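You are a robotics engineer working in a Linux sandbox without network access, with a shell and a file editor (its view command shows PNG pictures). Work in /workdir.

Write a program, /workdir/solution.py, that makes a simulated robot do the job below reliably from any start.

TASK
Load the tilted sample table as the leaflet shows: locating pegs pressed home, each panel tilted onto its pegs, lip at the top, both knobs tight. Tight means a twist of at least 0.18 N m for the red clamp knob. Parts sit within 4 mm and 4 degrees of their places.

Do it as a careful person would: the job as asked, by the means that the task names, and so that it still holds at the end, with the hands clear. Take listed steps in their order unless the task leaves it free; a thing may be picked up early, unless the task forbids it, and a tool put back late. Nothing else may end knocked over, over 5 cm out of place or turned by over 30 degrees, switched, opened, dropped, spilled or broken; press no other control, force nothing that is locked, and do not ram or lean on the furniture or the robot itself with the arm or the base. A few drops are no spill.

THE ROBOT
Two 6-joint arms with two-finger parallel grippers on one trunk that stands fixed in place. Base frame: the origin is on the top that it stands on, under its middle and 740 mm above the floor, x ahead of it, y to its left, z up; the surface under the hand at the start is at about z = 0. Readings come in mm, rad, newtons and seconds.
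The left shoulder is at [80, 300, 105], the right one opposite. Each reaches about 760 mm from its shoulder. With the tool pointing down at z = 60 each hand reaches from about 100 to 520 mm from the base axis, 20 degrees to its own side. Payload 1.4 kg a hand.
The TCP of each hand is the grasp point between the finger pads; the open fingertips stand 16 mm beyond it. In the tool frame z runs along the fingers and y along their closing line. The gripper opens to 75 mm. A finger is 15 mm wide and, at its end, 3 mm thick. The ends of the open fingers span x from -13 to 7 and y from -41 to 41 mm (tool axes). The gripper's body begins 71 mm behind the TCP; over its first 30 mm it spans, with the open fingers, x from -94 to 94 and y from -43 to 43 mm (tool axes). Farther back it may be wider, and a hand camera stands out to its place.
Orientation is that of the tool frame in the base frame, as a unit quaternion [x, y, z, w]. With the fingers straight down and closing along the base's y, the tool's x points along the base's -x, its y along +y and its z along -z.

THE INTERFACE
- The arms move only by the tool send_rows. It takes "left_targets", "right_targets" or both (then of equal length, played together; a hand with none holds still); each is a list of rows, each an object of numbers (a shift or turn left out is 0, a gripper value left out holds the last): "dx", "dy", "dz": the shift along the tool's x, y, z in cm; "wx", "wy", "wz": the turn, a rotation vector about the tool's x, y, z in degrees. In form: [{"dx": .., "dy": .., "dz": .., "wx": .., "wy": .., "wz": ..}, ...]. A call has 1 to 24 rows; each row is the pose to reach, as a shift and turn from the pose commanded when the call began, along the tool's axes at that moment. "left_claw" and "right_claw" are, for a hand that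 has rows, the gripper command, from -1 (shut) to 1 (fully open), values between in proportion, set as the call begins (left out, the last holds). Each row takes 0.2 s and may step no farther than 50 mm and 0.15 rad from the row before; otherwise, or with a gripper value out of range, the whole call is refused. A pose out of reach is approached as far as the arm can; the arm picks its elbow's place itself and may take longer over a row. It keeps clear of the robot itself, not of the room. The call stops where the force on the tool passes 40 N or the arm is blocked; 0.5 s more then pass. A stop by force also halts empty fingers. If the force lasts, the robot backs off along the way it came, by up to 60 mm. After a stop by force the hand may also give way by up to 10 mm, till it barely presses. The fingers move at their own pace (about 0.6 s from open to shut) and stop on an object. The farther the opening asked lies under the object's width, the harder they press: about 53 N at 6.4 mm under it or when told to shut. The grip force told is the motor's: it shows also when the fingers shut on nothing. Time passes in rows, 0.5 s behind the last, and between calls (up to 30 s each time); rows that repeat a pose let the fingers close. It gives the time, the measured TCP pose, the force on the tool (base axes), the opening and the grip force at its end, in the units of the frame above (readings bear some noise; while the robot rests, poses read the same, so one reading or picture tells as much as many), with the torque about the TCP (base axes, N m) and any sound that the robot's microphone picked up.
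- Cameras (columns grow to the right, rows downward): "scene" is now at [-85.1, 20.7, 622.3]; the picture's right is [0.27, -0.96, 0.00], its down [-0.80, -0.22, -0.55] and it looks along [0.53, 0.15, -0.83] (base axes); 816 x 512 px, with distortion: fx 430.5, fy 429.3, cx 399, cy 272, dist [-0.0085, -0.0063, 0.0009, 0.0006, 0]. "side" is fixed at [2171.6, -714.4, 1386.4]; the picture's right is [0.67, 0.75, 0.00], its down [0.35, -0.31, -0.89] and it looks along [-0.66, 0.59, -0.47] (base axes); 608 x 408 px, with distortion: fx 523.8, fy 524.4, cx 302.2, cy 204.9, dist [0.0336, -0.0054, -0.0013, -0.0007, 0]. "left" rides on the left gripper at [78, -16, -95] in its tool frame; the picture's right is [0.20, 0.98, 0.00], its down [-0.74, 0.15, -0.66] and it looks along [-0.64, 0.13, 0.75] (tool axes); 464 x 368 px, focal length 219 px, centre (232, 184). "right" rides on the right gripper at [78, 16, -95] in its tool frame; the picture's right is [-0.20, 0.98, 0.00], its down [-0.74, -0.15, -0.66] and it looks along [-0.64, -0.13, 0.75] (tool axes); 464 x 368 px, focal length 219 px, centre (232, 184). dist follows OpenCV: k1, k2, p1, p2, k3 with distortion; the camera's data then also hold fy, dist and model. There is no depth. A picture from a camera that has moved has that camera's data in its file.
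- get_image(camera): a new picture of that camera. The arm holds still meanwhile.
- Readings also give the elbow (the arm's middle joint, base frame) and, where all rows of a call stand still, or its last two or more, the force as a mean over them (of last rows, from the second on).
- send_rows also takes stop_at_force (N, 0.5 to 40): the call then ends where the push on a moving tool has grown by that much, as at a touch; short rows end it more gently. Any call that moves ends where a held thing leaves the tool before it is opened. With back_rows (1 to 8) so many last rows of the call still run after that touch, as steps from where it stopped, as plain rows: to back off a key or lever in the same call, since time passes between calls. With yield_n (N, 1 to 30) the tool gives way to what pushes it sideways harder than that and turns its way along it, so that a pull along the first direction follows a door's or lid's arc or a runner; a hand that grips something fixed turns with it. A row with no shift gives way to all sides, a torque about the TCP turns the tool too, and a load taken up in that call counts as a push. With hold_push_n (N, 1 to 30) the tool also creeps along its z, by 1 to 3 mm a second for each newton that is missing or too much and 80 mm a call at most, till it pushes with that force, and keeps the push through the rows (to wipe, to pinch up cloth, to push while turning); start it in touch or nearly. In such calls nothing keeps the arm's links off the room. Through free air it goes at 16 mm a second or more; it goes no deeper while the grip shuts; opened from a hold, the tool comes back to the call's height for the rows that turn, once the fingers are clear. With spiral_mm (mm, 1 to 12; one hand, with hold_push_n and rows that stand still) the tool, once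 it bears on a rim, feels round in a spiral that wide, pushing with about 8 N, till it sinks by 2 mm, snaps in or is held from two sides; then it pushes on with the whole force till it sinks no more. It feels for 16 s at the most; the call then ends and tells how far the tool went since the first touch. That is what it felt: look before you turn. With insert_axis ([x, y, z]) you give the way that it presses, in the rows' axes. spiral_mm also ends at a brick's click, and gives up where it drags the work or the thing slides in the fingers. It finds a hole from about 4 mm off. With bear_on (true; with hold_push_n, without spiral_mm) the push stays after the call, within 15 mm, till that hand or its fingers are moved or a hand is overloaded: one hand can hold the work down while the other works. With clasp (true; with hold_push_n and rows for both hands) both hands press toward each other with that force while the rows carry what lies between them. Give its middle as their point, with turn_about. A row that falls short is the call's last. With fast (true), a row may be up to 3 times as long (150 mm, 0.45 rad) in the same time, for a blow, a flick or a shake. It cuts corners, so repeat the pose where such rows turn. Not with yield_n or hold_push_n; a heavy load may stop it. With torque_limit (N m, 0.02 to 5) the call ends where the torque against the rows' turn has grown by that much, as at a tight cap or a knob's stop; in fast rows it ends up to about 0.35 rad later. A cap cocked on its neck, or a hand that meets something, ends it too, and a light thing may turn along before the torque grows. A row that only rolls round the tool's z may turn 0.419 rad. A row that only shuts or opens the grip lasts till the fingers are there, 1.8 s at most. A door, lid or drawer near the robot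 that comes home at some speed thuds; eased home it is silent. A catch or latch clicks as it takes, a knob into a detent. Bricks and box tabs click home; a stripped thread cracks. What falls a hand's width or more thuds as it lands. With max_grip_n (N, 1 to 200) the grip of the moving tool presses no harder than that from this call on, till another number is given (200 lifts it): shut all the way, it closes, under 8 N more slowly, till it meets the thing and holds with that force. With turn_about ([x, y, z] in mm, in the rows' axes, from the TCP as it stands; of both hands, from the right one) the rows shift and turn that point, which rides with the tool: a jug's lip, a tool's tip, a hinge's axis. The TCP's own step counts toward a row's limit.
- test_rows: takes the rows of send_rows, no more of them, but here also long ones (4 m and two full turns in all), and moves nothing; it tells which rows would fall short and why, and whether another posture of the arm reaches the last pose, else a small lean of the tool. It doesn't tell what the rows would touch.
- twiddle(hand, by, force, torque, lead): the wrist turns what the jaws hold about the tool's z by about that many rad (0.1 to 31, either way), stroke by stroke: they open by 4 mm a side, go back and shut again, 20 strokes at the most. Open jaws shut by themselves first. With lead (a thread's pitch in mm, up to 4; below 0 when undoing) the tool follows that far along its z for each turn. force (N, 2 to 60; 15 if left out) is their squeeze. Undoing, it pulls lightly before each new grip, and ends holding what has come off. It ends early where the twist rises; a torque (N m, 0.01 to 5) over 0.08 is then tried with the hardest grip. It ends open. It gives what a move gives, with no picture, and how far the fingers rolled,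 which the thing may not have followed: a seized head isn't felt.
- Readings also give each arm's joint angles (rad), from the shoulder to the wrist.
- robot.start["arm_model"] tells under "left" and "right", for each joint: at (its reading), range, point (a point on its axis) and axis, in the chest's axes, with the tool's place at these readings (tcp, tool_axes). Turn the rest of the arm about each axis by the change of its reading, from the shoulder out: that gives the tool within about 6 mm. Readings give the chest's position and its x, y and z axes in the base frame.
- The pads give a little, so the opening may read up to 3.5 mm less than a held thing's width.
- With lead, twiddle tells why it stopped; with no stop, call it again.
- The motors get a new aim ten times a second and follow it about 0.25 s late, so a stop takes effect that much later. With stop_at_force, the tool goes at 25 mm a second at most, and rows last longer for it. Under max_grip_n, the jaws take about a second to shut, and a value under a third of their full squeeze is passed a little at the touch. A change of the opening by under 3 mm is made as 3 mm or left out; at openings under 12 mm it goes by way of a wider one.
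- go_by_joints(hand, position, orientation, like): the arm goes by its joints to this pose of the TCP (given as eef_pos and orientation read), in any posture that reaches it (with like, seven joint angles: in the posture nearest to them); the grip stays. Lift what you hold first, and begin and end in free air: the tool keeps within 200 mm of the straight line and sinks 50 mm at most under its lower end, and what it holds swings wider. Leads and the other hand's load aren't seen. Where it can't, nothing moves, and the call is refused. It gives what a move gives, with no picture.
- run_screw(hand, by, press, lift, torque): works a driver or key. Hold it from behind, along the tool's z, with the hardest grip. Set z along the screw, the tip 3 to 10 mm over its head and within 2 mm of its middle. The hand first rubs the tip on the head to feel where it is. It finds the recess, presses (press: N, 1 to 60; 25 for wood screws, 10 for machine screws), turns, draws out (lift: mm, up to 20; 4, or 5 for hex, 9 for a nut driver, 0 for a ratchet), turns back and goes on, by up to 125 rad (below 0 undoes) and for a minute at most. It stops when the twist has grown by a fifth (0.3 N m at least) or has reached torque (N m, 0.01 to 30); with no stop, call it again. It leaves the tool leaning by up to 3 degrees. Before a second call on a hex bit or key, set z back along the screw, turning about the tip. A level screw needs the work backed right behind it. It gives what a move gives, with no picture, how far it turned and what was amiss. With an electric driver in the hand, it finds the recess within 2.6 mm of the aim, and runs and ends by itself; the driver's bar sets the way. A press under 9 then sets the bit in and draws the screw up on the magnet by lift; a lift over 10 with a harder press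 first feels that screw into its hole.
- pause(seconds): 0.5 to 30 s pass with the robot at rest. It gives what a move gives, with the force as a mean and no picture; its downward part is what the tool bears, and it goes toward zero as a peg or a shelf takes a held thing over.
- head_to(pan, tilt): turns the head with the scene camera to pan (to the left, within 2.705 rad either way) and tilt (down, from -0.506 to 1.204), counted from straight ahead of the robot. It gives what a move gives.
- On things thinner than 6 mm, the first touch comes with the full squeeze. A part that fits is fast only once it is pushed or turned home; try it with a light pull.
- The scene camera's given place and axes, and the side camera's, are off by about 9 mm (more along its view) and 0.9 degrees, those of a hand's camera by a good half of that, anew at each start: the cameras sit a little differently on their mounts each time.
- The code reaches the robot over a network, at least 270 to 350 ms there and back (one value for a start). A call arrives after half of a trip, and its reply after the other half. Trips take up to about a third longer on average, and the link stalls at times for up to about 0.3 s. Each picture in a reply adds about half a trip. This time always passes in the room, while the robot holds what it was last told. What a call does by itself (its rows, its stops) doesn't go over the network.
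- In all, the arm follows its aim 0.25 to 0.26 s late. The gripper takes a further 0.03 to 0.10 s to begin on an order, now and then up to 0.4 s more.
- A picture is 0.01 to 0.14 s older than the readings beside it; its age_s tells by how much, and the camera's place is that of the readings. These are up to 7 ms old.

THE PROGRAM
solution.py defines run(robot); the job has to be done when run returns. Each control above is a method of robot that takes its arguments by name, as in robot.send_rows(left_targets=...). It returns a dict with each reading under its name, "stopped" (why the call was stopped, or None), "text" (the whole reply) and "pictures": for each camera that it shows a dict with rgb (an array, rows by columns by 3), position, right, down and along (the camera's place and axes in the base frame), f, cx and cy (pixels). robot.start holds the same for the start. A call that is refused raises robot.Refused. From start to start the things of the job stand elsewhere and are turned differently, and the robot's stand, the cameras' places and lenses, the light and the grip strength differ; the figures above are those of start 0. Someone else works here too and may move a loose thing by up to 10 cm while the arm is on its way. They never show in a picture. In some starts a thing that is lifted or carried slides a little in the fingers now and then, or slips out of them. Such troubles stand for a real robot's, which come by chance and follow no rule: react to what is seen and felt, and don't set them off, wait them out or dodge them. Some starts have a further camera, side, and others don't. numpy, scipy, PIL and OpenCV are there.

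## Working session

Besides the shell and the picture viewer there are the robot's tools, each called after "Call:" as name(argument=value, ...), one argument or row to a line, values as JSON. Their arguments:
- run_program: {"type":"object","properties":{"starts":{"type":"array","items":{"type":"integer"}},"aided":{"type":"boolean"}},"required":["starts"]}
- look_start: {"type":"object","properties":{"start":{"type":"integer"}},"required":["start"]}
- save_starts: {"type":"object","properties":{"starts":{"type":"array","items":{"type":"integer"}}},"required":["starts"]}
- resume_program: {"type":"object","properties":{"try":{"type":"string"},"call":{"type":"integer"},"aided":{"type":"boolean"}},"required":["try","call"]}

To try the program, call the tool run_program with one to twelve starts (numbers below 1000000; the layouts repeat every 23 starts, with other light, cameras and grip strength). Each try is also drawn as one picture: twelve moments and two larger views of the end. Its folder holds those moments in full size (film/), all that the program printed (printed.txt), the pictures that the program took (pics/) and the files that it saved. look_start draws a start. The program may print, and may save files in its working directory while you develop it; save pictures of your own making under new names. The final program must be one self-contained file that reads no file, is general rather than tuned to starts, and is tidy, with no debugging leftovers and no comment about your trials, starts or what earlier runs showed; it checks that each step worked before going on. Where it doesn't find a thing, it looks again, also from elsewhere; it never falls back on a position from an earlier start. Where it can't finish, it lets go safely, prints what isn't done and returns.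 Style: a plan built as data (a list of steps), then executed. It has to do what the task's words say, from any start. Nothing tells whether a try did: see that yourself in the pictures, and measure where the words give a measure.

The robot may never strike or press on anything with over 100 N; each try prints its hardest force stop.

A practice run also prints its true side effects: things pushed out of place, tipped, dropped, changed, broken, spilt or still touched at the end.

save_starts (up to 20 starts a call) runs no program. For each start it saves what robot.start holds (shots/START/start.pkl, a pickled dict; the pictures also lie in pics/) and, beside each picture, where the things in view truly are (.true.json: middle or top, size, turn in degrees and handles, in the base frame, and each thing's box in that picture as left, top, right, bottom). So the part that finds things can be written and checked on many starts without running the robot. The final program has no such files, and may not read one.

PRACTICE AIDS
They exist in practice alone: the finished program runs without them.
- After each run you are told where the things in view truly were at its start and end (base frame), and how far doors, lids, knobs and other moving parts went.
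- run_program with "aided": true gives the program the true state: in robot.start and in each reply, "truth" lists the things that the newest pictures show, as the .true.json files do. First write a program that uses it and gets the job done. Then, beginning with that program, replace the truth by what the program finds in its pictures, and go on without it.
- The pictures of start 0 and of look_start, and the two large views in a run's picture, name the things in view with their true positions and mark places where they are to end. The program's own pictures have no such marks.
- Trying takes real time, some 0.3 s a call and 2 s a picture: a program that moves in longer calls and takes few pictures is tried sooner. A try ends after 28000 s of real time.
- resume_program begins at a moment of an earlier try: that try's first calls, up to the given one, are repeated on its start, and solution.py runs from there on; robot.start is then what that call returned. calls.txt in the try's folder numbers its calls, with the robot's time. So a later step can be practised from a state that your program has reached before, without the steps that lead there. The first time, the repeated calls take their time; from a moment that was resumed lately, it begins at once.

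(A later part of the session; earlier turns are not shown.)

```bash
cd /workdir && ls && wc -l src/*.py exp/*.py *.py && cat src/a_geometry.py src/b_robot.py
```

```text
build.py
collect.py
det.py
dev.py
devtail.py
exp
fit12.pkl
fit12b.pkl
g.py
geom.py
layouts.pkl
lib0.py
model.py
pics
runs
shots
sight.pkl
solution.py
src
start0
tools.py
truth_all.txt
v
vis0.py
   112 src/a_geometry.py
   313 src/b_robot.py
   197 src/c_camera.py
   128 src/d_table.py
   246 src/d_things.py
    83 src/e_cell.py
    17 exp/survey.py
    11 build.py
    17 collect.py
    36 det.py
    39 dev.py
    72 devtail.py
     8 g.py
    51 geom.py
    72 lib0.py
    34 model.py
   902 solution.py
    15 tools.py
   113 vis0.py
  2466 total
"""Load the tilted sample table: six locating pegs, three panels, two clamp knobs.

Lengths are in mm and angles in rad. A pose is a 4 x 4 matrix in the base frame.
The job is the list PLAN at the end of the file; run() works through it.
"""
import itertools
from dataclasses import dataclass

import cv2
import numpy as np
from numpy.linalg import inv, norm
from scipy.optimize import least_squares
from scipy.sparse.csgraph import dijkstra
from scipy.spatial.transform import Rotation

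X, Y, Z = 0, 1, 2
DEG = np.pi / 180


class Setback(Exception):
    """A step did not work out; it may be tried again."""


# ---------------------------------------------------------------- geometry

def shift(x=0.0, y=0.0, z=0.0):
    x, y, z = np.broadcast_arrays(x, y, z)
    pose = np.tile(np.eye(4), x.shape + (1, 1))
    pose[..., :3, 3] = np.stack([x, y, z], -1)
    return pose


def turn(axis, angle):
    pose = np.tile(np.eye(4), np.shape(angle) + (1, 1))
    i, j = (axis + 1) % 3, (axis + 2) % 3
    pose[..., i, i] = pose[..., j, j] = np.cos(angle)
    pose[..., j, i] = np.sin(angle)
    pose[..., i, j] = -np.sin(angle)
    return pose


def frame(rotation, position):
    pose = shift(*position)
    pose[:3, :3] = rotation
    return pose


def from_vector(vector):
    """The pose of a shift and a rotation vector."""
    return frame(cv2.Rodrigues(np.array(vector[3:], float))[0], vector[:3])


def to_vector(pose):
    return np.r_[pose[:3, 3], Rotation.from_matrix(pose[:3, :3]).as_rotvec()]


def carry(pose, points):
    """Points, given in the frame of a pose, in the frame outside it."""
    points = np.asarray(points, float)
    if points.ndim == 1:
        return pose[..., :3, :3] @ points + pose[..., :3, 3]
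    return points @ np.swapaxes(pose[..., :3, :3], -1, -2) + pose[..., None, :3, 3]


def place(pose):
    return pose[..., :3, 3]


def unit(vector):
    return vector / (norm(vector, axis=-1, keepdims=True) + 1e-12)


def between(start, end, share):
    """The pose that lies a share of the straight way from start to end."""
    return start @ from_vector(to_vector(inv(start) @ end) * share)


def pointing(yaw, pitch, roll=0.0):
    """A tool whose fingers lean from straight down by pitch, toward the bearing yaw."""
    return turn(Z, yaw) @ turn(Y, np.pi - pitch) @ turn(Z, roll)


def grid(*ranges):
    """All combinations of the values, as one flat array for each range."""
    return [values.ravel() for values in np.meshgrid(*ranges, indexing='ij')]


def circle(radius, z=0.0, count=24):
    angle = np.arange(count) * 2 * np.pi / count
    return np.c_[radius * np.cos(angle), radius * np.sin(angle), np.full(count, float(z))]


def corners(low, high):
    return np.array(list(itertools.product(*zip(low, high))), float)


def box(pose, low, high):
    """An obstacle: the way into its own frame and its half sizes."""
    low, high = np.array(low, float), np.array(high, float)
    return inv(pose @ shift(*(low + high) / 2)), (high - low) / 2


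def box_distance(obstacle, points):
    inward, half = obstacle
    beyond = np.abs(points @ inward[:3, :3].T + inward[:3, 3]) - half
    return norm(np.maximum(beyond, 0), axis=-1) + np.minimum(beyond.max(-1), 0)


def balls(start, end, radius, count):
    return np.c_[np.linspace(start, end, count), np.full(count, radius)]


# ---------------------------------------------------------------- the arms

SIDE = {'left': -1, 'right': 1}
LOWEST = np.array([-2.583, -1.535, 0.035, -1.535, 0.035, -2.059])
HIGHEST = np.array([3.019, 2.059, 3.054, 1.535, 3.106, 2.059])
SHOULDER = np.array([20.0, 0, 105])
UPPER_ARM = 264.0
FOREARM = np.array([-60.0, 0, 245])
WRIST = 74.0
TOOL = np.array([44.0, 0, 166.3])
FINGERTIP = 16.0
FULL_OPENING = 75.0
STICTION = np.array([4.5, 4, 8.5, 8, 6, 5.5]) / 1000    # how far each joint trails its command
# What a joint's reading lacks, in mrad: a fixed part, a part per N m of load, and its play.
USUAL_ERRORS = np.array([[0, 10, -5, 20, 0, 0], [0, 0.4, 0.8, 2, 9, 0], [-2.4, -0.2, 0.1, -0.1, -0.5, -0.5]]) / 1000
ERROR_DOUBT = np.array([[25, 15, 20, 40, 30, 45], [0.1, 0.7, 1.5, 4, 4, 0.1], [0.7, 0.4, 0.4, 0.4, 0.8, 0.8]]) / 1000
JOINT_COST = np.array([1.0, 1.0, 0.8, 0.5, 0.4, 0.3])
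ROW_SHIFT, ROW_TURN, ROWS = 36.0, 0.115, 24
ROW_KEYS = ('dx', 'dy', 'dz', 'wx', 'wy', 'wz')
ROOM = 20.0    # clearance on the way from one place to another


def foot(hand):
    return np.array([60.0, -300.0 * SIDE[hand], 0])


def links(hand, joints):
    """The frames of upper arm, forearm, wrist and tool."""
    side, q = SIDE[hand], np.moveaxis(joints, -1, 0)
    upper = shift(*foot(hand)) @ turn(Z, side * q[0]) @ shift(*SHOULDER) @ turn(Y, q[1])
    fore = upper @ shift(z=UPPER_ARM) @ turn(Y, q[2])
    wrist = fore @ shift(*FOREARM) @ turn(Y, q[3])
    tool = (wrist @ shift(z=WRIST) @ turn(X, side * (q[4] - np.pi / 2))
            @ turn(Z, side * q[5]) @ shift(*TOOL))
    return upper, fore, wrist, tool


def tool_pose(hand, joints):
    return links(hand, joints)[3]


def solve_joints(hand, pose):
    """The joint angles for a tool pose, elbow up; NaN where it lies too far."""
    side = SIDE[hand]
    x, y, z = np.moveaxis(carry(pose, -TOOL) - foot(hand), -1, 0)
    bearing = np.arctan2(y, x)
    local = turn(Z, -bearing) @ pose
    pitch = np.arctan2(local[..., 0, 2], local[..., 2, 2]) % (2 * np.pi)
    out = np.hypot(x, y) - SHOULDER[X] - WRIST * np.sin(pitch)
    up = z - SHOULDER[Z] - WRIST * np.cos(pitch)
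    fore = norm(FOREARM)
    cosine = (out ** 2 + up ** 2 - UPPER_ARM ** 2 - fore ** 2) / (2 * UPPER_ARM * fore)
    bend = np.arccos(np.where(np.abs(cosine) <= 1, cosine, np.nan))
    lift = np.arctan2(out, up) - np.arctan2(fore * np.sin(bend), UPPER_ARM + fore * np.cos(bend))
    elbow = bend + np.arctan2(-FOREARM[X], FOREARM[Z])
    return np.stack([side * bearing, lift, elbow, pitch - lift - elbow,
                     np.pi / 2 - side * np.arcsin(np.clip(local[..., 1, 2], -1, 1)),
                     side * np.arctan2(local[..., 1, 0], local[..., 1, 1])], -1)


def leeway(joints):
    """How far the joints are from their limits, a stretched elbow and a folded wrist."""
    low = np.maximum(LOWEST, [-2.2, -1.2, 0.55, -9, 0.35, -9])
    high = np.minimum(HIGHEST, [2.2, 9, 2.85, 9, 2.8, 9])
    return np.nan_to_num(np.minimum(joints - low, high - joints).min(-1), nan=-1.0)


def weight_torque(hand, joints):
    """Roughly what the arm's own weight asks of each joint, in N m."""
    upper, fore, wrist, tool = links(hand, joints)
    masses = [(1.5, carry(upper, [0, 0, UPPER_ARM / 2])), (1.0, carry(fore, FOREARM / 2)),
              (0.9, carry(wrist, [-25, 0, WRIST])), (0.8, carry(tool, [-40, 0, -85]))]
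    hinges = [(place(link), link[..., :3, Y]) for link in (upper, fore, wrist)]
    hinges.append((carry(wrist, [0, 0, WRIST]), SIDE[hand] * wrist[..., :3, X]))
    torque = np.zeros(np.shape(joints))
    for k, (point, axis) in enumerate(hinges):
        for mass, centre in masses[k:]:
            lever = centre - point
            torque[..., k + 1] += mass * 9.81e-3 * (lever[..., X] * axis[..., Y] - lever[..., Y] * axis[..., X])
    return torque


def gripper_balls(hand, opening):
    """Balls (x, y, z, radius) that fill fingers, body and camera, in the tool frame."""
    parts = []
    for side in (-1, 1):
        for back, count in ((1.5, 3), (8, 3), (16, 4), (26, 4), (38, 5), (52, 5)):
            radius = 1.5 + 0.17 * back
            y, z = side * (opening / 2 + radius), FINGERTIP - back
            parts.append(balls([6 - radius, y, z], [-6 - back + 1.4 * radius, y, z], radius, count))
        parts.append(balls([-74, side * 24, -80], [-13, side * 24, -80], 21, 3))
        parts.append(balls([-86, side * 38, -57], [-2, side * 38, -57], 9, 5))
    parts.append(balls([-44, 0, -120], [-44, 0, -165], 35, 2))
    parts.append(balls([20, 8 * SIDE[hand], -112], [55, 12 * SIDE[hand], -110], 13, 2))
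    parts.append([[86, 16 * SIDE[hand], -105, 22]])
    return np.vstack(parts)


LINK_BALLS = (balls([0, 0, 0], [0, 0, UPPER_ARM], 52, 5),
              balls([-60, 0, 0], [-60, 0, 220], 42, 5),
              np.array([[0, 0, 0, 42], [-55, 0, WRIST, 44], [0, 0, WRIST, 40]], float))


class Arm:
    """One arm: where it truly is, what it would touch, and how to move it."""

    def __init__(self, cell, hand):
        self.cell, self.hand = cell, hand
        self.aim = self.read_joints()     # the joint command that stands
        self.heading = np.zeros(6)        # the way each joint went last
        self.errors = USUAL_ERRORS
        self.told_mount = inv(self.read_pose()) @ camera_pose(cell.reading['pictures'][hand])
        self.mount = self.told_mount
        self.sightings = []
        self.load = np.zeros((0, 4))    # balls that fill what the hand holds

    def read(self, name):
        return self.cell.reading[f'{self.hand}_{name}']

    def read_pose(self):
        return frame(Rotation.from_quat(self.read('orientation')).as_matrix(), self.read('eef_pos'))

    def read_joints(self):
        return np.delete(self.read('joint angles'), 2)

    def width(self):
        return float(self.read('gripper_width'))

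    def slack(self):
        return np.clip(self.aim - self.read_joints(), -STICTION, STICTION)

    def misreading(self, joints, heading):
        offset, give, play = self.errors
        return offset + give * weight_torque(self.hand, joints) + play * heading

    def joints(self):
        return self.read_joints() + self.misreading(self.read_joints(), self.heading)

    def pose(self):
        return tool_pose(self.hand, self.joints())

    def solve(self, pose):
        return solve_joints(self.hand, pose)

    def shape(self, joints, opening=None, load=None):
        """The centres and radii of the balls that fill the arm, from the shoulder out."""
        opening = self.width() if opening is None else opening
        hand = np.vstack([gripper_balls(self.hand, opening), self.load if load is None else load])
        groups = LINK_BALLS + (hand,)
        centres = [carry(link, group[:, :3]) for link, group in zip(links(self.hand, joints), groups)]
        return np.concatenate(centres, -2), np.concatenate([group[:, 3] for group in groups])

    def clearance(self, joints, opening=None, load=None, ignore=(), floor=0.0):
        """For each posture, the gap to the nearest obstacle, up to 60 mm."""
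        centres, radii = self.shape(np.atleast_2d(joints), opening, load)
        upper, outer = len(LINK_BALLS[0]), sum(map(len, LINK_BALLS[:2]))
        gap = np.minimum((centres[..., Z] - radii).min(-1) - floor, 60)
        low, high = centres.min((0, 1)) - 115, centres.max((0, 1)) + 115
        for name, obstacle in self.cell.obstacles():
            if name not in ignore and name != self.hand:
                near = box_distance(obstacle, centres.mean(0)) < 115 + norm(np.ptp(centres, axis=0), axis=-1)
                if near.any():
                    gap = np.minimum(gap, (box_distance(obstacle, centres[:, near]) - radii[near]).min(-1))
        own = np.concatenate([centres[:, :upper], np.tile(foot(self.hand) + [0, 0, 45], (len(centres), 1, 1))], 1)
        apart = norm(centres[:, outer:, None] - own[:, None], axis=-1) - radii[outer:, None] - 55
        gap = np.minimum(gap, apart.min((1, 2)))
        other = self.cell.other(self)
        if other.hand not in ignore:
            theirs, sizes = other.shape(other.joints())
            near = np.all((theirs > low) & (theirs < high), -1)
            if near.any():
                squares = ((centres ** 2).sum(-1)[..., None] + (theirs[near] ** 2).sum(-1)
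                           - 2 * centres @ theirs[near].T)
                gap = np.minimum(gap, (np.sqrt(np.abs(squares)) - radii[:, None] - sizes[near]).min((1, 2)))
        return gap

    def route(self, goal, opening=None):
        """Postures that lead clear of everything from here to the goal."""
        ends = np.array([self.joints(), goal])
        end_gaps = self.clearance(ends, opening)

        def is_free(a, b):
            way = np.linspace(a, b, 3 + int(norm((b - a) * JOINT_COST) / 0.025))
            near_ends = end_gaps - 1.5 + 40 * norm((way[:, None] - ends) * JOINT_COST, axis=-1)
            return np.all(self.clearance(way, opening) >= np.minimum(near_ends.min(1), ROOM))

        if is_free(*ends):
            return [goal]
        raised = self.solve(np.array([move for pose in tool_pose(self.hand, ends) for far in (30, 70, 120)
                                      for move in (shift(z=far) @ pose, pose @ shift(z=-far))]))
        for spread in (0.15, 0.3, 0.6):
            share = self.cell.chance.uniform(size=(70, 1))
            drawn = (ends[0] + share * (ends[1] - ends[0]) + spread * np.array([0, -1, 0, 0, 0, 0])
                     + spread * self.cell.chance.normal(size=(70, 6)))
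            nodes = np.vstack([raised, drawn])
            nodes = nodes[leeway(nodes) > 0.03]
            nodes = np.vstack([ends, nodes[self.clearance(nodes, opening) > min(ROOM, end_gaps.min() + 10)]])
            length = norm((nodes[:, None] - nodes) * JOINT_COST, axis=-1) + 0.1
            checked = set()
            for _ in range(150):
                before = dijkstra(length, indices=0, return_predecessors=True)[1]
                if before[1] < 0:
                    break
                chain = [1]
                while chain[0] != 0:
                    chain.insert(0, before[chain[0]])
                for edge in zip(chain, chain[1:]):
                    if edge not in checked and not is_free(*nodes[list(edge)]):
                        length[edge] = length[edge[::-1]] = 0
                        break
                    checked.add(edge)
                else:
                    return list(nodes[chain[1:]])
        raise Setback(f'no free way for the {self.hand} arm')

    def send(self, aims, opening=None, heading=None, learn=0.4, **options):
        """One call whose rows are the given joint commands."""
        rows = []
        for pose in inv(tool_pose(self.hand, self.aim)) @ tool_pose(self.hand, np.array(aims)):
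            step = to_vector(pose)
            rows.append(dict(zip(ROW_KEYS, np.r_[step[:3] / 10, step[3:] / DEG].tolist())))
        if opening is not None:
            options[f'{self.hand}_claw'] = float(np.clip(2 * opening / FULL_OPENING - 1, -1, 1))
        before = self.read_joints()
        reply = self.cell.call('send_rows', **{f'{self.hand}_targets': rows}, **options)
        after = self.read_joints()
        moved = np.abs(after - before) > 0.0015
        self.heading = np.where(moved, np.sign(after - before) if heading is None else heading, self.heading)
        lead = aims[-1] - after
        usual = np.where(moved, self.heading * STICTION, np.clip(lead, -STICTION, STICTION))
        self.aim = after if reply['stopped'] else aims[-1] + learn * (usual - lead)
        return reply

    def follow(self, postures, opening=None, pace=1.0, **options):
        """Move through true postures, easing in and out and leading each joint by its stiction."""
        way = np.array([self.joints()] + list(postures))
        way = np.vstack([way[:1]] + [np.linspace(a, b, 13)[1:] for a, b in zip(way, way[1:])])
        poses = tool_pose(self.hand, way)
        turns = Rotation.from_matrix((inv(poses[:-1]) @ poses[1:])[:, :3, :3]).magnitude()
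        effort = np.maximum(norm(np.diff(place(poses), axis=0), axis=-1) / ROW_SHIFT, turns / ROW_TURN)
        effort = np.maximum(effort, np.abs(np.diff(way, axis=0)).max(-1) / 0.2)
        along = np.r_[0, np.cumsum(effort / pace + 1e-9)]
        calls = int(along[-1] / (ROWS - 3)) + 1
        count = int(np.ceil(along[-1] / calls)) + 2
        speed = np.minimum(np.minimum(np.arange(1, count + 1), np.arange(count, 0, -1)) / 3, 1)
        last = way[0]
        for call in range(calls):
            aims, heading, slack = [], self.heading, self.slack()
            for at in (call + np.cumsum(speed) / speed.sum()) * along[-1] / calls:
                posture = np.array([np.interp(at, along, column) for column in way.T])
                slack = np.clip(slack + 12 * (posture - last), -STICTION, STICTION)
                heading = np.where(np.abs(slack) >= STICTION, np.sign(slack), heading)
                aims.append(posture - self.misreading(posture, heading) + slack)
                last = posture
            reply = self.send(aims, opening, heading, **options)
            if reply['stopped']:
                break
        return reply

    def must(self, reply):
        if reply['stopped']:
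            raise Setback(f"the {self.hand} arm was stopped: {reply['stopped']}")

    def go(self, goal, opening=None):
        """Move by a free route to a pose or posture."""
        goal = self.solve(goal) if np.ndim(goal) == 2 else goal
        if leeway(goal) < 0:
            raise Setback(f'out of reach for the {self.hand} arm')
        self.must(self.follow(self.route(goal, max(self.width(), opening or 0)), opening))

    def line(self, goal, opening=None, pace=0.5, **options):
        """Move the tool straight to a pose."""
        start = self.pose()
        step = to_vector(inv(start) @ goal)
        count = 1 + int(norm(step[:3]) / 10 + norm(step[3:]) / 0.1)
        postures = self.solve(np.array([between(start, goal, k / count) for k in range(1, count + 1)]))
        if leeway(postures[-1]) < -0.03 or np.isnan(postures).any():
            raise Setback(f'out of reach for the {self.hand} arm')
        return self.follow(postures, opening, pace, **options)

    def settle(self, goal, within=1.3, tries=3, depth=1.0):
        """Correct what the soft joints leave of the way to a pose in free air.

        A joint that has to turn back jumps a little, so as few as possible are moved.
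        """
        weights = np.array([1, 1, depth, 30, 30, 30])
        for _ in range(tries):
            back = inv(self.pose())
            miss = weights * to_vector(back @ goal)
            nudged = back @ tool_pose(self.hand, self.joints() + 1e-4 * np.eye(6))
            slopes = np.array([weights * to_vector(pose) for pose in nudged]).T / 1e-4
            choices = []
            for used in itertools.product((0, 1), repeat=6):
                part = slopes * used
                step = np.linalg.solve(part.T @ part + 400 * np.eye(6), part.T @ miss)
                jump = np.where(step * self.heading < 0, 0.003, 0.0012) * norm(part, axis=0)
                choices.append((norm(np.r_[miss - slopes @ step, jump]), step))
            left, step = min(choices, key=lambda choice: choice[0])
            if norm(miss) < max(within, 1.15 * left):
                break
            heading = np.where(step != 0, np.sign(step), self.heading)
            step -= self.errors[2] * (heading - self.heading)
            lead = np.maximum(0.65 * STICTION, np.minimum(heading * (self.aim - self.read_joints()), 1.5 * STICTION))
            aim = np.where(step != 0, self.read_joints() + step + heading * lead, self.aim)
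            self.must(self.send([(self.aim + aim) / 2, aim], heading=heading, learn=0))
        return norm(weights * to_vector(inv(self.pose()) @ goal))

    def grip(self, opening, force=200):
        """Open or shut the fingers on the spot; gives their width."""
        self.send([self.aim] * 3, opening, learn=0, max_grip_n=force)
        return self.width()
```

```bash
cd /workdir && cat src/c_camera.py src/d_table.py
```

```text
# ---------------------------------------------------------------- the hand cameras

MOUNT_DOUBT = np.array([4.5, 4.5, 4.5, 0.007, 0.007, 0.007])


def camera_pose(picture):
    u, _, v = np.linalg.svd(np.c_[picture['right'], picture['down'], picture['along']])
    return frame(u @ v, picture['position'])


def finger_outline(side, opening):
    """Points around one finger, in the tool frame."""
    profile = [(6, 16, 3), (-6, 16, 3), (6, -45, 25), (-55, -35, 20), (-92, -50, 25), (6, -60, 27)]
    return np.array([(x, side * (opening / 2 + out), z) for x, z, thick in profile for out in (0, thick)])


@dataclass
class Edges:
    """Points on the outlines of a thing, each with the way its edge runs.

    Seen from the camera the thing lies to the left of that way. The contrast is
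    1 where it is darker than what lies beside it, -1 where brighter, 0 where unknown.
    """
    points: np.ndarray
    runs: np.ndarray
    contrast: np.ndarray

    @staticmethod
    def join(parts):
        return Edges(*(np.concatenate([getattr(part, name) for part in parts])
                       for name in ('points', 'runs', 'contrast')))

    @staticmethod
    def line(start, end, count, contrast=0):
        start, end = np.asarray(start, float), np.asarray(end, float)
        share = 0.08 + 0.84 * (np.arange(count)[:, None] + 0.5) / count
        return Edges(start + share * (end - start), np.tile(unit(end - start), (count, 1)), np.full(count, contrast))

    @staticmethod
    def rings(centres, radius, count, contrast=0):
        rim = circle(1, count=count)
        points = (np.asarray(centres, float)[:, None] + radius * rim).reshape(-1, 3)
        return Edges(points, np.tile(np.cross([0, 0, 1], rim), (len(centres), 1)), np.full(len(points), contrast))

    def only(self, keep):
        return Edges(self.points[keep], self.runs[keep], self.contrast[keep])


@dataclass
class Fit:
    """A pose found from edges, how well they fix it, and how many of them agree."""
    pose: np.ndarray
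    information: np.ndarray
    agreeing: int
    share: float
    support: float = 0.0    # the agreeing edges, counted by their strength


class View:
    """One picture of a hand camera."""

    def __init__(self, arm):
        picture = arm.cell.robot.get_image(camera=arm.hand)['pictures'][arm.hand]
        self.arm, self.heading, self.opening = arm, arm.heading, arm.width()
        self.rgb = cv2.GaussianBlur(np.asarray(picture['rgb'], np.float32), (0, 0), 0.6)
        self.focal, self.centre = picture['f'], np.array([picture['cx'], picture['cy']])
        self.read = solve_joints(arm.hand, camera_pose(picture) @ inv(arm.told_mount))
        self.free = np.ones(self.rgb.shape[:2], np.uint8)
        for side in (-1, 1):
            self.cover(carry(self.tool(), finger_outline(side, self.opening)), 6 if arm.sightings else 20)
        self.cover(carry(self.tool(), corners([-94, -60, -72], [9, 60, -58])), 6)

    def tool(self):
        return tool_pose(self.arm.hand, self.read + self.arm.misreading(self.read, self.heading))

    def camera(self):
        return self.tool() @ self.arm.mount

    def flatten(self, seen):
        return seen[..., :2] / np.maximum(seen[..., 2:], 1) * self.focal + self.centre

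    def project(self, points):
        return self.flatten(carry(inv(self.camera()), points))

    def rays(self, pixels):
        pixels = (np.asarray(pixels, float) - self.centre) / self.focal
        return np.concatenate([pixels, np.ones_like(pixels[..., :1])], -1) @ self.camera()[:3, :3].T

    def on_level(self, pixels, height):
        """Where the rays through pixels meet a level plane."""
        eye, rays = place(self.camera()), self.rays(pixels)
        return eye + rays * (height - eye[Z]) / np.minimum(rays[..., Z:], -1e-3)

    def silhouette(self, points, margin=0):
        """The mask of the convex body around points."""
        seen = carry(inv(self.camera()), points)
        mask = np.zeros(self.free.shape, np.uint8)
        if (seen[:, Z] > 5).sum() > 2:
            hull = cv2.convexHull(np.round(self.flatten(seen[seen[:, Z] > 5])).astype(np.int32))
            cv2.fillConvexPoly(mask, hull, 1)
            if margin:
                cv2.polylines(mask, [hull], True, 1, 2 * margin)
        return mask

    def cover(self, points, margin=3):
        self.free = self.free & (1 - self.silhouette(points, margin))

    def sample(self, image, pixels):
        return cv2.remap(image, pixels[..., 0].astype(np.float32), pixels[..., 1].astype(np.float32),
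                         cv2.INTER_LINEAR, borderMode=cv2.BORDER_REPLICATE)

    def shows(self, pixels, free=None):
        free = self.free if free is None else free
        inside = np.all((pixels > 3) & (pixels < np.array(free.shape[::-1]) - 4), -1)
        column, row = np.moveaxis(np.where(inside[..., None], pixels, 0).astype(int), -1, 0)
        return inside & (free[row, column] > 0)

    def seek_edges(self, image, pixels, normals, contrast, reach):
        """Along each normal, the offset of the likeliest edge and its strength."""
        steps = np.arange(-reach - 1.5, reach + 1.6, 0.5)
        profile = np.atleast_3d(self.sample(image, pixels[:, None] + normals[:, None] * steps[:, None]))
        slope = (profile[:, 4:] + profile[:, 3:-1] - profile[:, 1:-3] - profile[:, :-4]) / 3
        steps, grey = steps[2:-2], slope.mean(-1)
        any_change = np.sqrt((slope ** 2).mean(-1) + 2 * ((slope - grey[..., None]) ** 2).mean(-1))
        strength = np.where(contrast[:, None] == 0, any_change, grey * contrast[:, None])
        peak = (strength[:, 1:-1] >= strength[:, 2:]) & (strength[:, 1:-1] >= strength[:, :-2])
        merit = np.sqrt(np.maximum(strength, 0)) * np.exp(-0.5 * (steps / reach) ** 2)
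        best, each = np.argmax(merit[:, 1:-1] * peak, 1) + 1, np.arange(len(pixels))
        before, at, after = (strength[each, best + k] for k in (-1, 0, 1))
        offset = steps[best] + 0.5 * np.clip(0.5 * (before - after) / np.minimum(before - 2 * at + after, -1e-3), -0.5, 0.5)
        return offset, np.where(peak[each, best - 1], at, 0)

    def fit(self, edges_of, pose, doubt, reaches=(6, 4, 3, 2, 2), image=None, free=None):
        """Move a pose, as far as its doubt allows, till the thing's edges lie on those in the picture."""
        image = self.rgb if image is None else image
        camera = self.camera()
        first = seen = inv(camera) @ pose
        prior = np.diag(1 / np.asarray(doubt, float) ** 2)
        for reach in reaches:
            edges = edges_of(place(inv(seen)))
            points = carry(seen, edges.points)
            edges = edges.only((points[:, Z] > 20) & self.shows(self.flatten(points), free))
            if len(edges.points) < 6:
                return Fit(pose, np.zeros((6, 6)), 0, 0.0)
            pixels = self.flatten(carry(seen, edges.points))
            runs = unit(self.flatten(carry(seen, edges.points + 0.1 * edges.runs)) - pixels)
            normals = np.c_[-runs[:, 1], runs[:, 0]]
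            offset, strength = self.seek_edges(image, pixels, normals, edges.contrast, reach)
            found = pixels + normals * offset[:, None]
            for _ in range(4):
                points = carry(seen, edges.points)
                misfit = ((found - self.flatten(points)) * normals).sum(-1)
                slope = np.c_[normals, -(normals * points[:, :2]).sum(-1) / points[:, Z]] * self.focal / points[:, Z:]
                slope = slope @ seen[:3, :3]
                slope = np.c_[slope, np.cross(edges.points, slope)]
                weight = (strength > 3) * np.clip(strength / 15, 0, 1) / (1 + (misfit / (0.25 * reach)) ** 2)
                information = slope.T @ (slope * weight[:, None])
                pull = slope.T @ (weight * misfit) - prior @ to_vector(inv(first) @ seen)
                seen = seen @ from_vector(np.linalg.solve(information + prior, pull))
        agree = (strength > 3) & (np.abs(misfit) < 1)
        return Fit(camera @ seen, information, int(agree.sum()), float(agree.mean()),
                   float((np.clip(strength / 12, 0, 1) / (1 + (misfit / 0.6) ** 2)).sum()))


def viewpoint(arm, points, distance, toward, roll=None, aside=(0.0, 0.0), gap=30):
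    """A free posture from which the camera sees the points, about along a direction."""
    points = np.atleast_2d(points)
    yaw, pitch, rolls, far = grid(np.arange(-180, 180, 15) * DEG, np.arange(0, 75, 7) * DEG,
                                  np.arange(-180, 180, 15) * DEG, distance * np.array([0.85, 1, 1.15]))
    tools = pointing(yaw, pitch, rolls)
    cameras = tools @ arm.mount
    sight = cameras[:, :3, :3] @ unit(np.array([aside[0], aside[1] - 0.45, 1]))
    astray = np.arccos(np.clip(sight @ unit(np.asarray(toward, float)), -1, 1))
    tools[:, :3, 3] = points.mean(0) - sight * far[:, None] - place(cameras)
    joints = arm.solve(tools)
    seen = carry(inv(tools @ arm.mount), points)
    across, down = np.moveaxis(seen[..., :2] / np.maximum(seen[..., 2:], 1), -1, 0)
    shown = (np.abs(across) < 0.97) & (down > -0.78) & (down < np.maximum(-0.15, 0.8 * np.abs(across) - 0.45))
    cost = (4 * astray + 3 * np.abs(np.log(far / distance)) - 5 * shown.mean(-1) + 0.3 * np.abs(joints[:, 4] - np.pi / 2)
            + 0.15 * norm((joints - arm.joints()) * JOINT_COST, axis=-1))
    if roll is not None:
        cost += 1.2 * np.abs(joints[:, 5] - roll)
    return first_free(arm, joints, cost, gap)


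def first_free(arm, joints, cost, gap, **options):
    """The cheapest of the postures that is within reach and keeps the gap."""
    order = np.flatnonzero(leeway(joints) > 0.05)
    order = order[np.argsort(cost[order])]
    for start in range(0, min(len(order), 1200), 40):
        batch = joints[order[start:start + 40]]
        free = arm.clearance(batch, **options) >= gap
        if free.any():
            return batch[free.argmax()]
    raise Setback(f'no free posture for the {arm.hand} arm')


# ---------------------------------------------------------------- the sample table
# Its frame lies on the plate, in the middle of the row of holes: x runs along the row
# to the robot's right, y up the slope, z out of the plate.

TILT = 46.4 * DEG
ROW_HEIGHT = 61.0
SLOT_PITCH = 126.0
HOLES = np.array([-156.8, -94.9, -31, 31, 94.9, 156.8])
HOLE_RADIUS = 3.85
RAILS = SLOT_PITCH * np.array([-1.5, -0.5, 0.5, 1.5])
RAIL_SPANS = ((17.7, 60.2), (119.8, 158.0))
RAIL_FOOT, RAIL_TOP, RAIL_HEIGHT = 5.5, 3.9, 5.5
PLATE = np.array([[-196.4, -18.1], [196.4, 176.2]])
STUDS = np.array([[-SLOT_PITCH / 2, 88.5], [SLOT_PITCH / 2, 88.5]])


def table_pose(x, y, yaw):
    return shift(x, y, ROW_HEIGHT) @ turn(Z, yaw - np.pi / 2) @ turn(X, TILT)


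def table_edges(eye):
    parts = [Edges.rings(np.c_[HOLES, 0 * HOLES, 0 * HOLES], HOLE_RADIUS, 12, 1)]
    (left, low), (right, high) = PLATE
    outline = [(left, low, 0), (right, low, 0), (right, high, 0), (left, high, 0)]
    parts += [Edges.line(outline[k], outline[(k + 1) % 4], count) for k, count in enumerate((40, 16, 30, 16))]
    for x, (low, high) in itertools.product(RAILS, RAIL_SPANS):
        base, top = (np.array([(x - half, low, z), (x + half, low, z), (x + half, high, z), (x - half, high, z)])
                     for half, z in ((RAIL_FOOT, 0), (RAIL_TOP, RAIL_HEIGHT)))
        for k, count in enumerate((2, 6, 2, 6)):
            following = (k + 1) % 4
            flank_shows = np.cross(base[following] - base[k], top[k] - base[k]) @ (eye - base[k]) > 0
            rim = base if flank_shows and count == 6 else top
            parts.append(Edges.line(rim[k], rim[following], count, -1))
    return Edges.join(parts)


def table_marks():
    """The holes, then the middles of the rails."""
    return np.array([(x, 0, 0) for x in HOLES] + [(x, np.mean(span), 0) for x in RAILS for span in RAIL_SPANS])


def spot_table(view, guess, reach):
    """A rough pose of the bare table, from the pattern of its dark holes and bright rails."""
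    cell = 1.5
    xs, ys = np.arange(-410 - reach[0], 410 + reach[0], cell), np.arange(-70 - reach[1], 240 + reach[1], cell)
    pixels = view.project(carry(guess, np.dstack([*np.meshgrid(xs, ys), np.ones((len(ys), len(xs)))])))
    shown = view.shows(pixels)
    grey = cv2.GaussianBlur(np.log(view.sample(view.rgb.mean(-1), pixels) + 12), (0, 0), 1)
    closed = [cv2.morphologyEx(grey, cv2.MORPH_CLOSE, np.ones(shape)) for shape in ((1, 11), (11, 1))]
    holes = np.clip((np.minimum(*closed) - grey) / 0.5, 0, 1)
    rails = np.clip(cv2.blur(cv2.morphologyEx(grey, cv2.MORPH_TOPHAT, np.ones((1, 15))), (3, 17)) / 0.3, 0, 1)
    holes, rails = (cv2.GaussianBlur(cv2.dilate(marks * shown, np.ones((5, 5))), (0, 0), 1.5) for marks in (holes, rails))
    bare = cv2.blur(-(is_bench(view.sample(view.rgb, pixels)) & shown).astype(np.float32), (9, 9))
    points = table_marks()
    marks = [(rails if y else holes, x, y) for x, y, _ in points]
    against = [(bare, x, y) for x in np.linspace(-170, 170, 5) for y in (10, 90)]
    against += [(-0.5 * rails, side * 2.5 * SLOT_PITCH, np.mean(span)) for side in (-1, 1) for span in RAIL_SPANS]
    columns, rows = (int(2 * span / cell) - 4 for span in reach)
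    best = (-np.inf, None)
    sizes = 1 + np.linspace(-1, 1, 11) * (0.05 + reach[1] / 600)
    for angle, size, taller in zip(*grid(np.arange(-9, 9.1, 1.5) * DEG, sizes, [0.92, 0.96, 1, 1.04, 1.08])):
        warp, score = turn(Z, angle)[:2, :2] @ np.diag([size, size * taller]), 0
        for image, x, y in marks + against:
            column, row = np.round((warp @ [x, y] - reach - [xs[0], ys[0]]) / cell).astype(int)
            score = score + image[row:row + rows, column:column + columns]
        row, column = np.unravel_index(score.argmax(), score.shape)
        if score[row, column] > best[0]:
            best = (score[row, column], warp, np.array([column, row]) * cell - reach)
    found = view.project(carry(guess, np.c_[points[:, :2] @ best[1].T + best[2], points[:, 2]]))
    inward = inv(view.camera()) @ guess @ shift(*best[2])
    step = least_squares(lambda step: np.r_[(view.flatten(carry(inward @ from_vector(step), points)) - found).ravel(),
                                            step[:3] / 50, step[3:] / 0.05],
                         np.zeros(6), x_scale=[1, 1, 1, 0.005, 0.005, 0.005]).x
    return view.camera() @ inward @ from_vector(step)


def is_bench(rgb):
    red, green, blue = np.moveaxis(rgb + 4, -1, 0)
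    return (green > 1.22 * red) & (green > 1.05 * blue)


@dataclass
class Sighting:
    """The table as a camera saw it, with the readings of the moment."""
    read: np.ndarray
    heading: np.ndarray
    seen: np.ndarray
    weights: np.ndarray

    @staticmethod
    def of(view, fit):
        seen = inv(view.camera()) @ fit.pose
        scatter = inv(fit.information / 3 + np.diag([1e-4] * 3 + [1] * 3))
        lever = np.eye(6)
        lever[:3, 3:] = np.cross(np.eye(3), place(inv(seen)))
        scatter += lever @ np.diag([0.25] * 3 + [0.0012] * 3) ** 2 @ lever.T
        return Sighting(view.read, view.heading, seen, np.linalg.cholesky(inv(scatter)).T)


def calibrate(cell):
    """Fit the table's place, the joints' errors and the cameras' mounts to all sightings."""
    arms = [arm for arm in cell.arms if arm.sightings]
    scale = np.r_[ERROR_DOUBT.ravel(), MOUNT_DOUBT]

    def adopt(values):
        cell.table_place = values[:3] * [100, 100, 0.2]
        for arm, own in zip(arms, values[3:].reshape(len(arms), -1) * scale):
            arm.errors = USUAL_ERRORS + own[:18].reshape(3, 6)
            arm.mount = arm.told_mount @ from_vector(own[18:])

    def misfits(arm):
        read, heading, seen, weights = (np.array([getattr(each, name) for each in arm.sightings])
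                                        for name in ('read', 'heading', 'seen', 'weights'))
        off = inv(tool_pose(arm.hand, read + arm.misreading(read, heading)) @ arm.mount @ seen) @ cell.table()
        off = np.c_[place(off), Rotation.from_matrix(off[:, :3, :3]).as_rotvec()]
        return np.einsum('nij,nj->ni', weights, off)

    def residuals(values):
        adopt(values)
        tamed = [off / (1 + (off ** 2).sum(-1, keepdims=True) / 60) ** 0.4 for off in map(misfits, arms)]
        return np.r_[np.concatenate(tamed).ravel(), values[3:], values[2]]

    start = [np.r_[(arm.errors - USUAL_ERRORS).ravel(), to_vector(inv(arm.told_mount) @ arm.mount)] / scale
             for arm in arms]
    adopt(least_squares(residuals, np.r_[cell.table_place / [100, 100, 0.2], np.concatenate(start)], max_nfev=25).x)
    return {arm.hand: norm(misfits(arm), axis=-1) for arm in arms}
```

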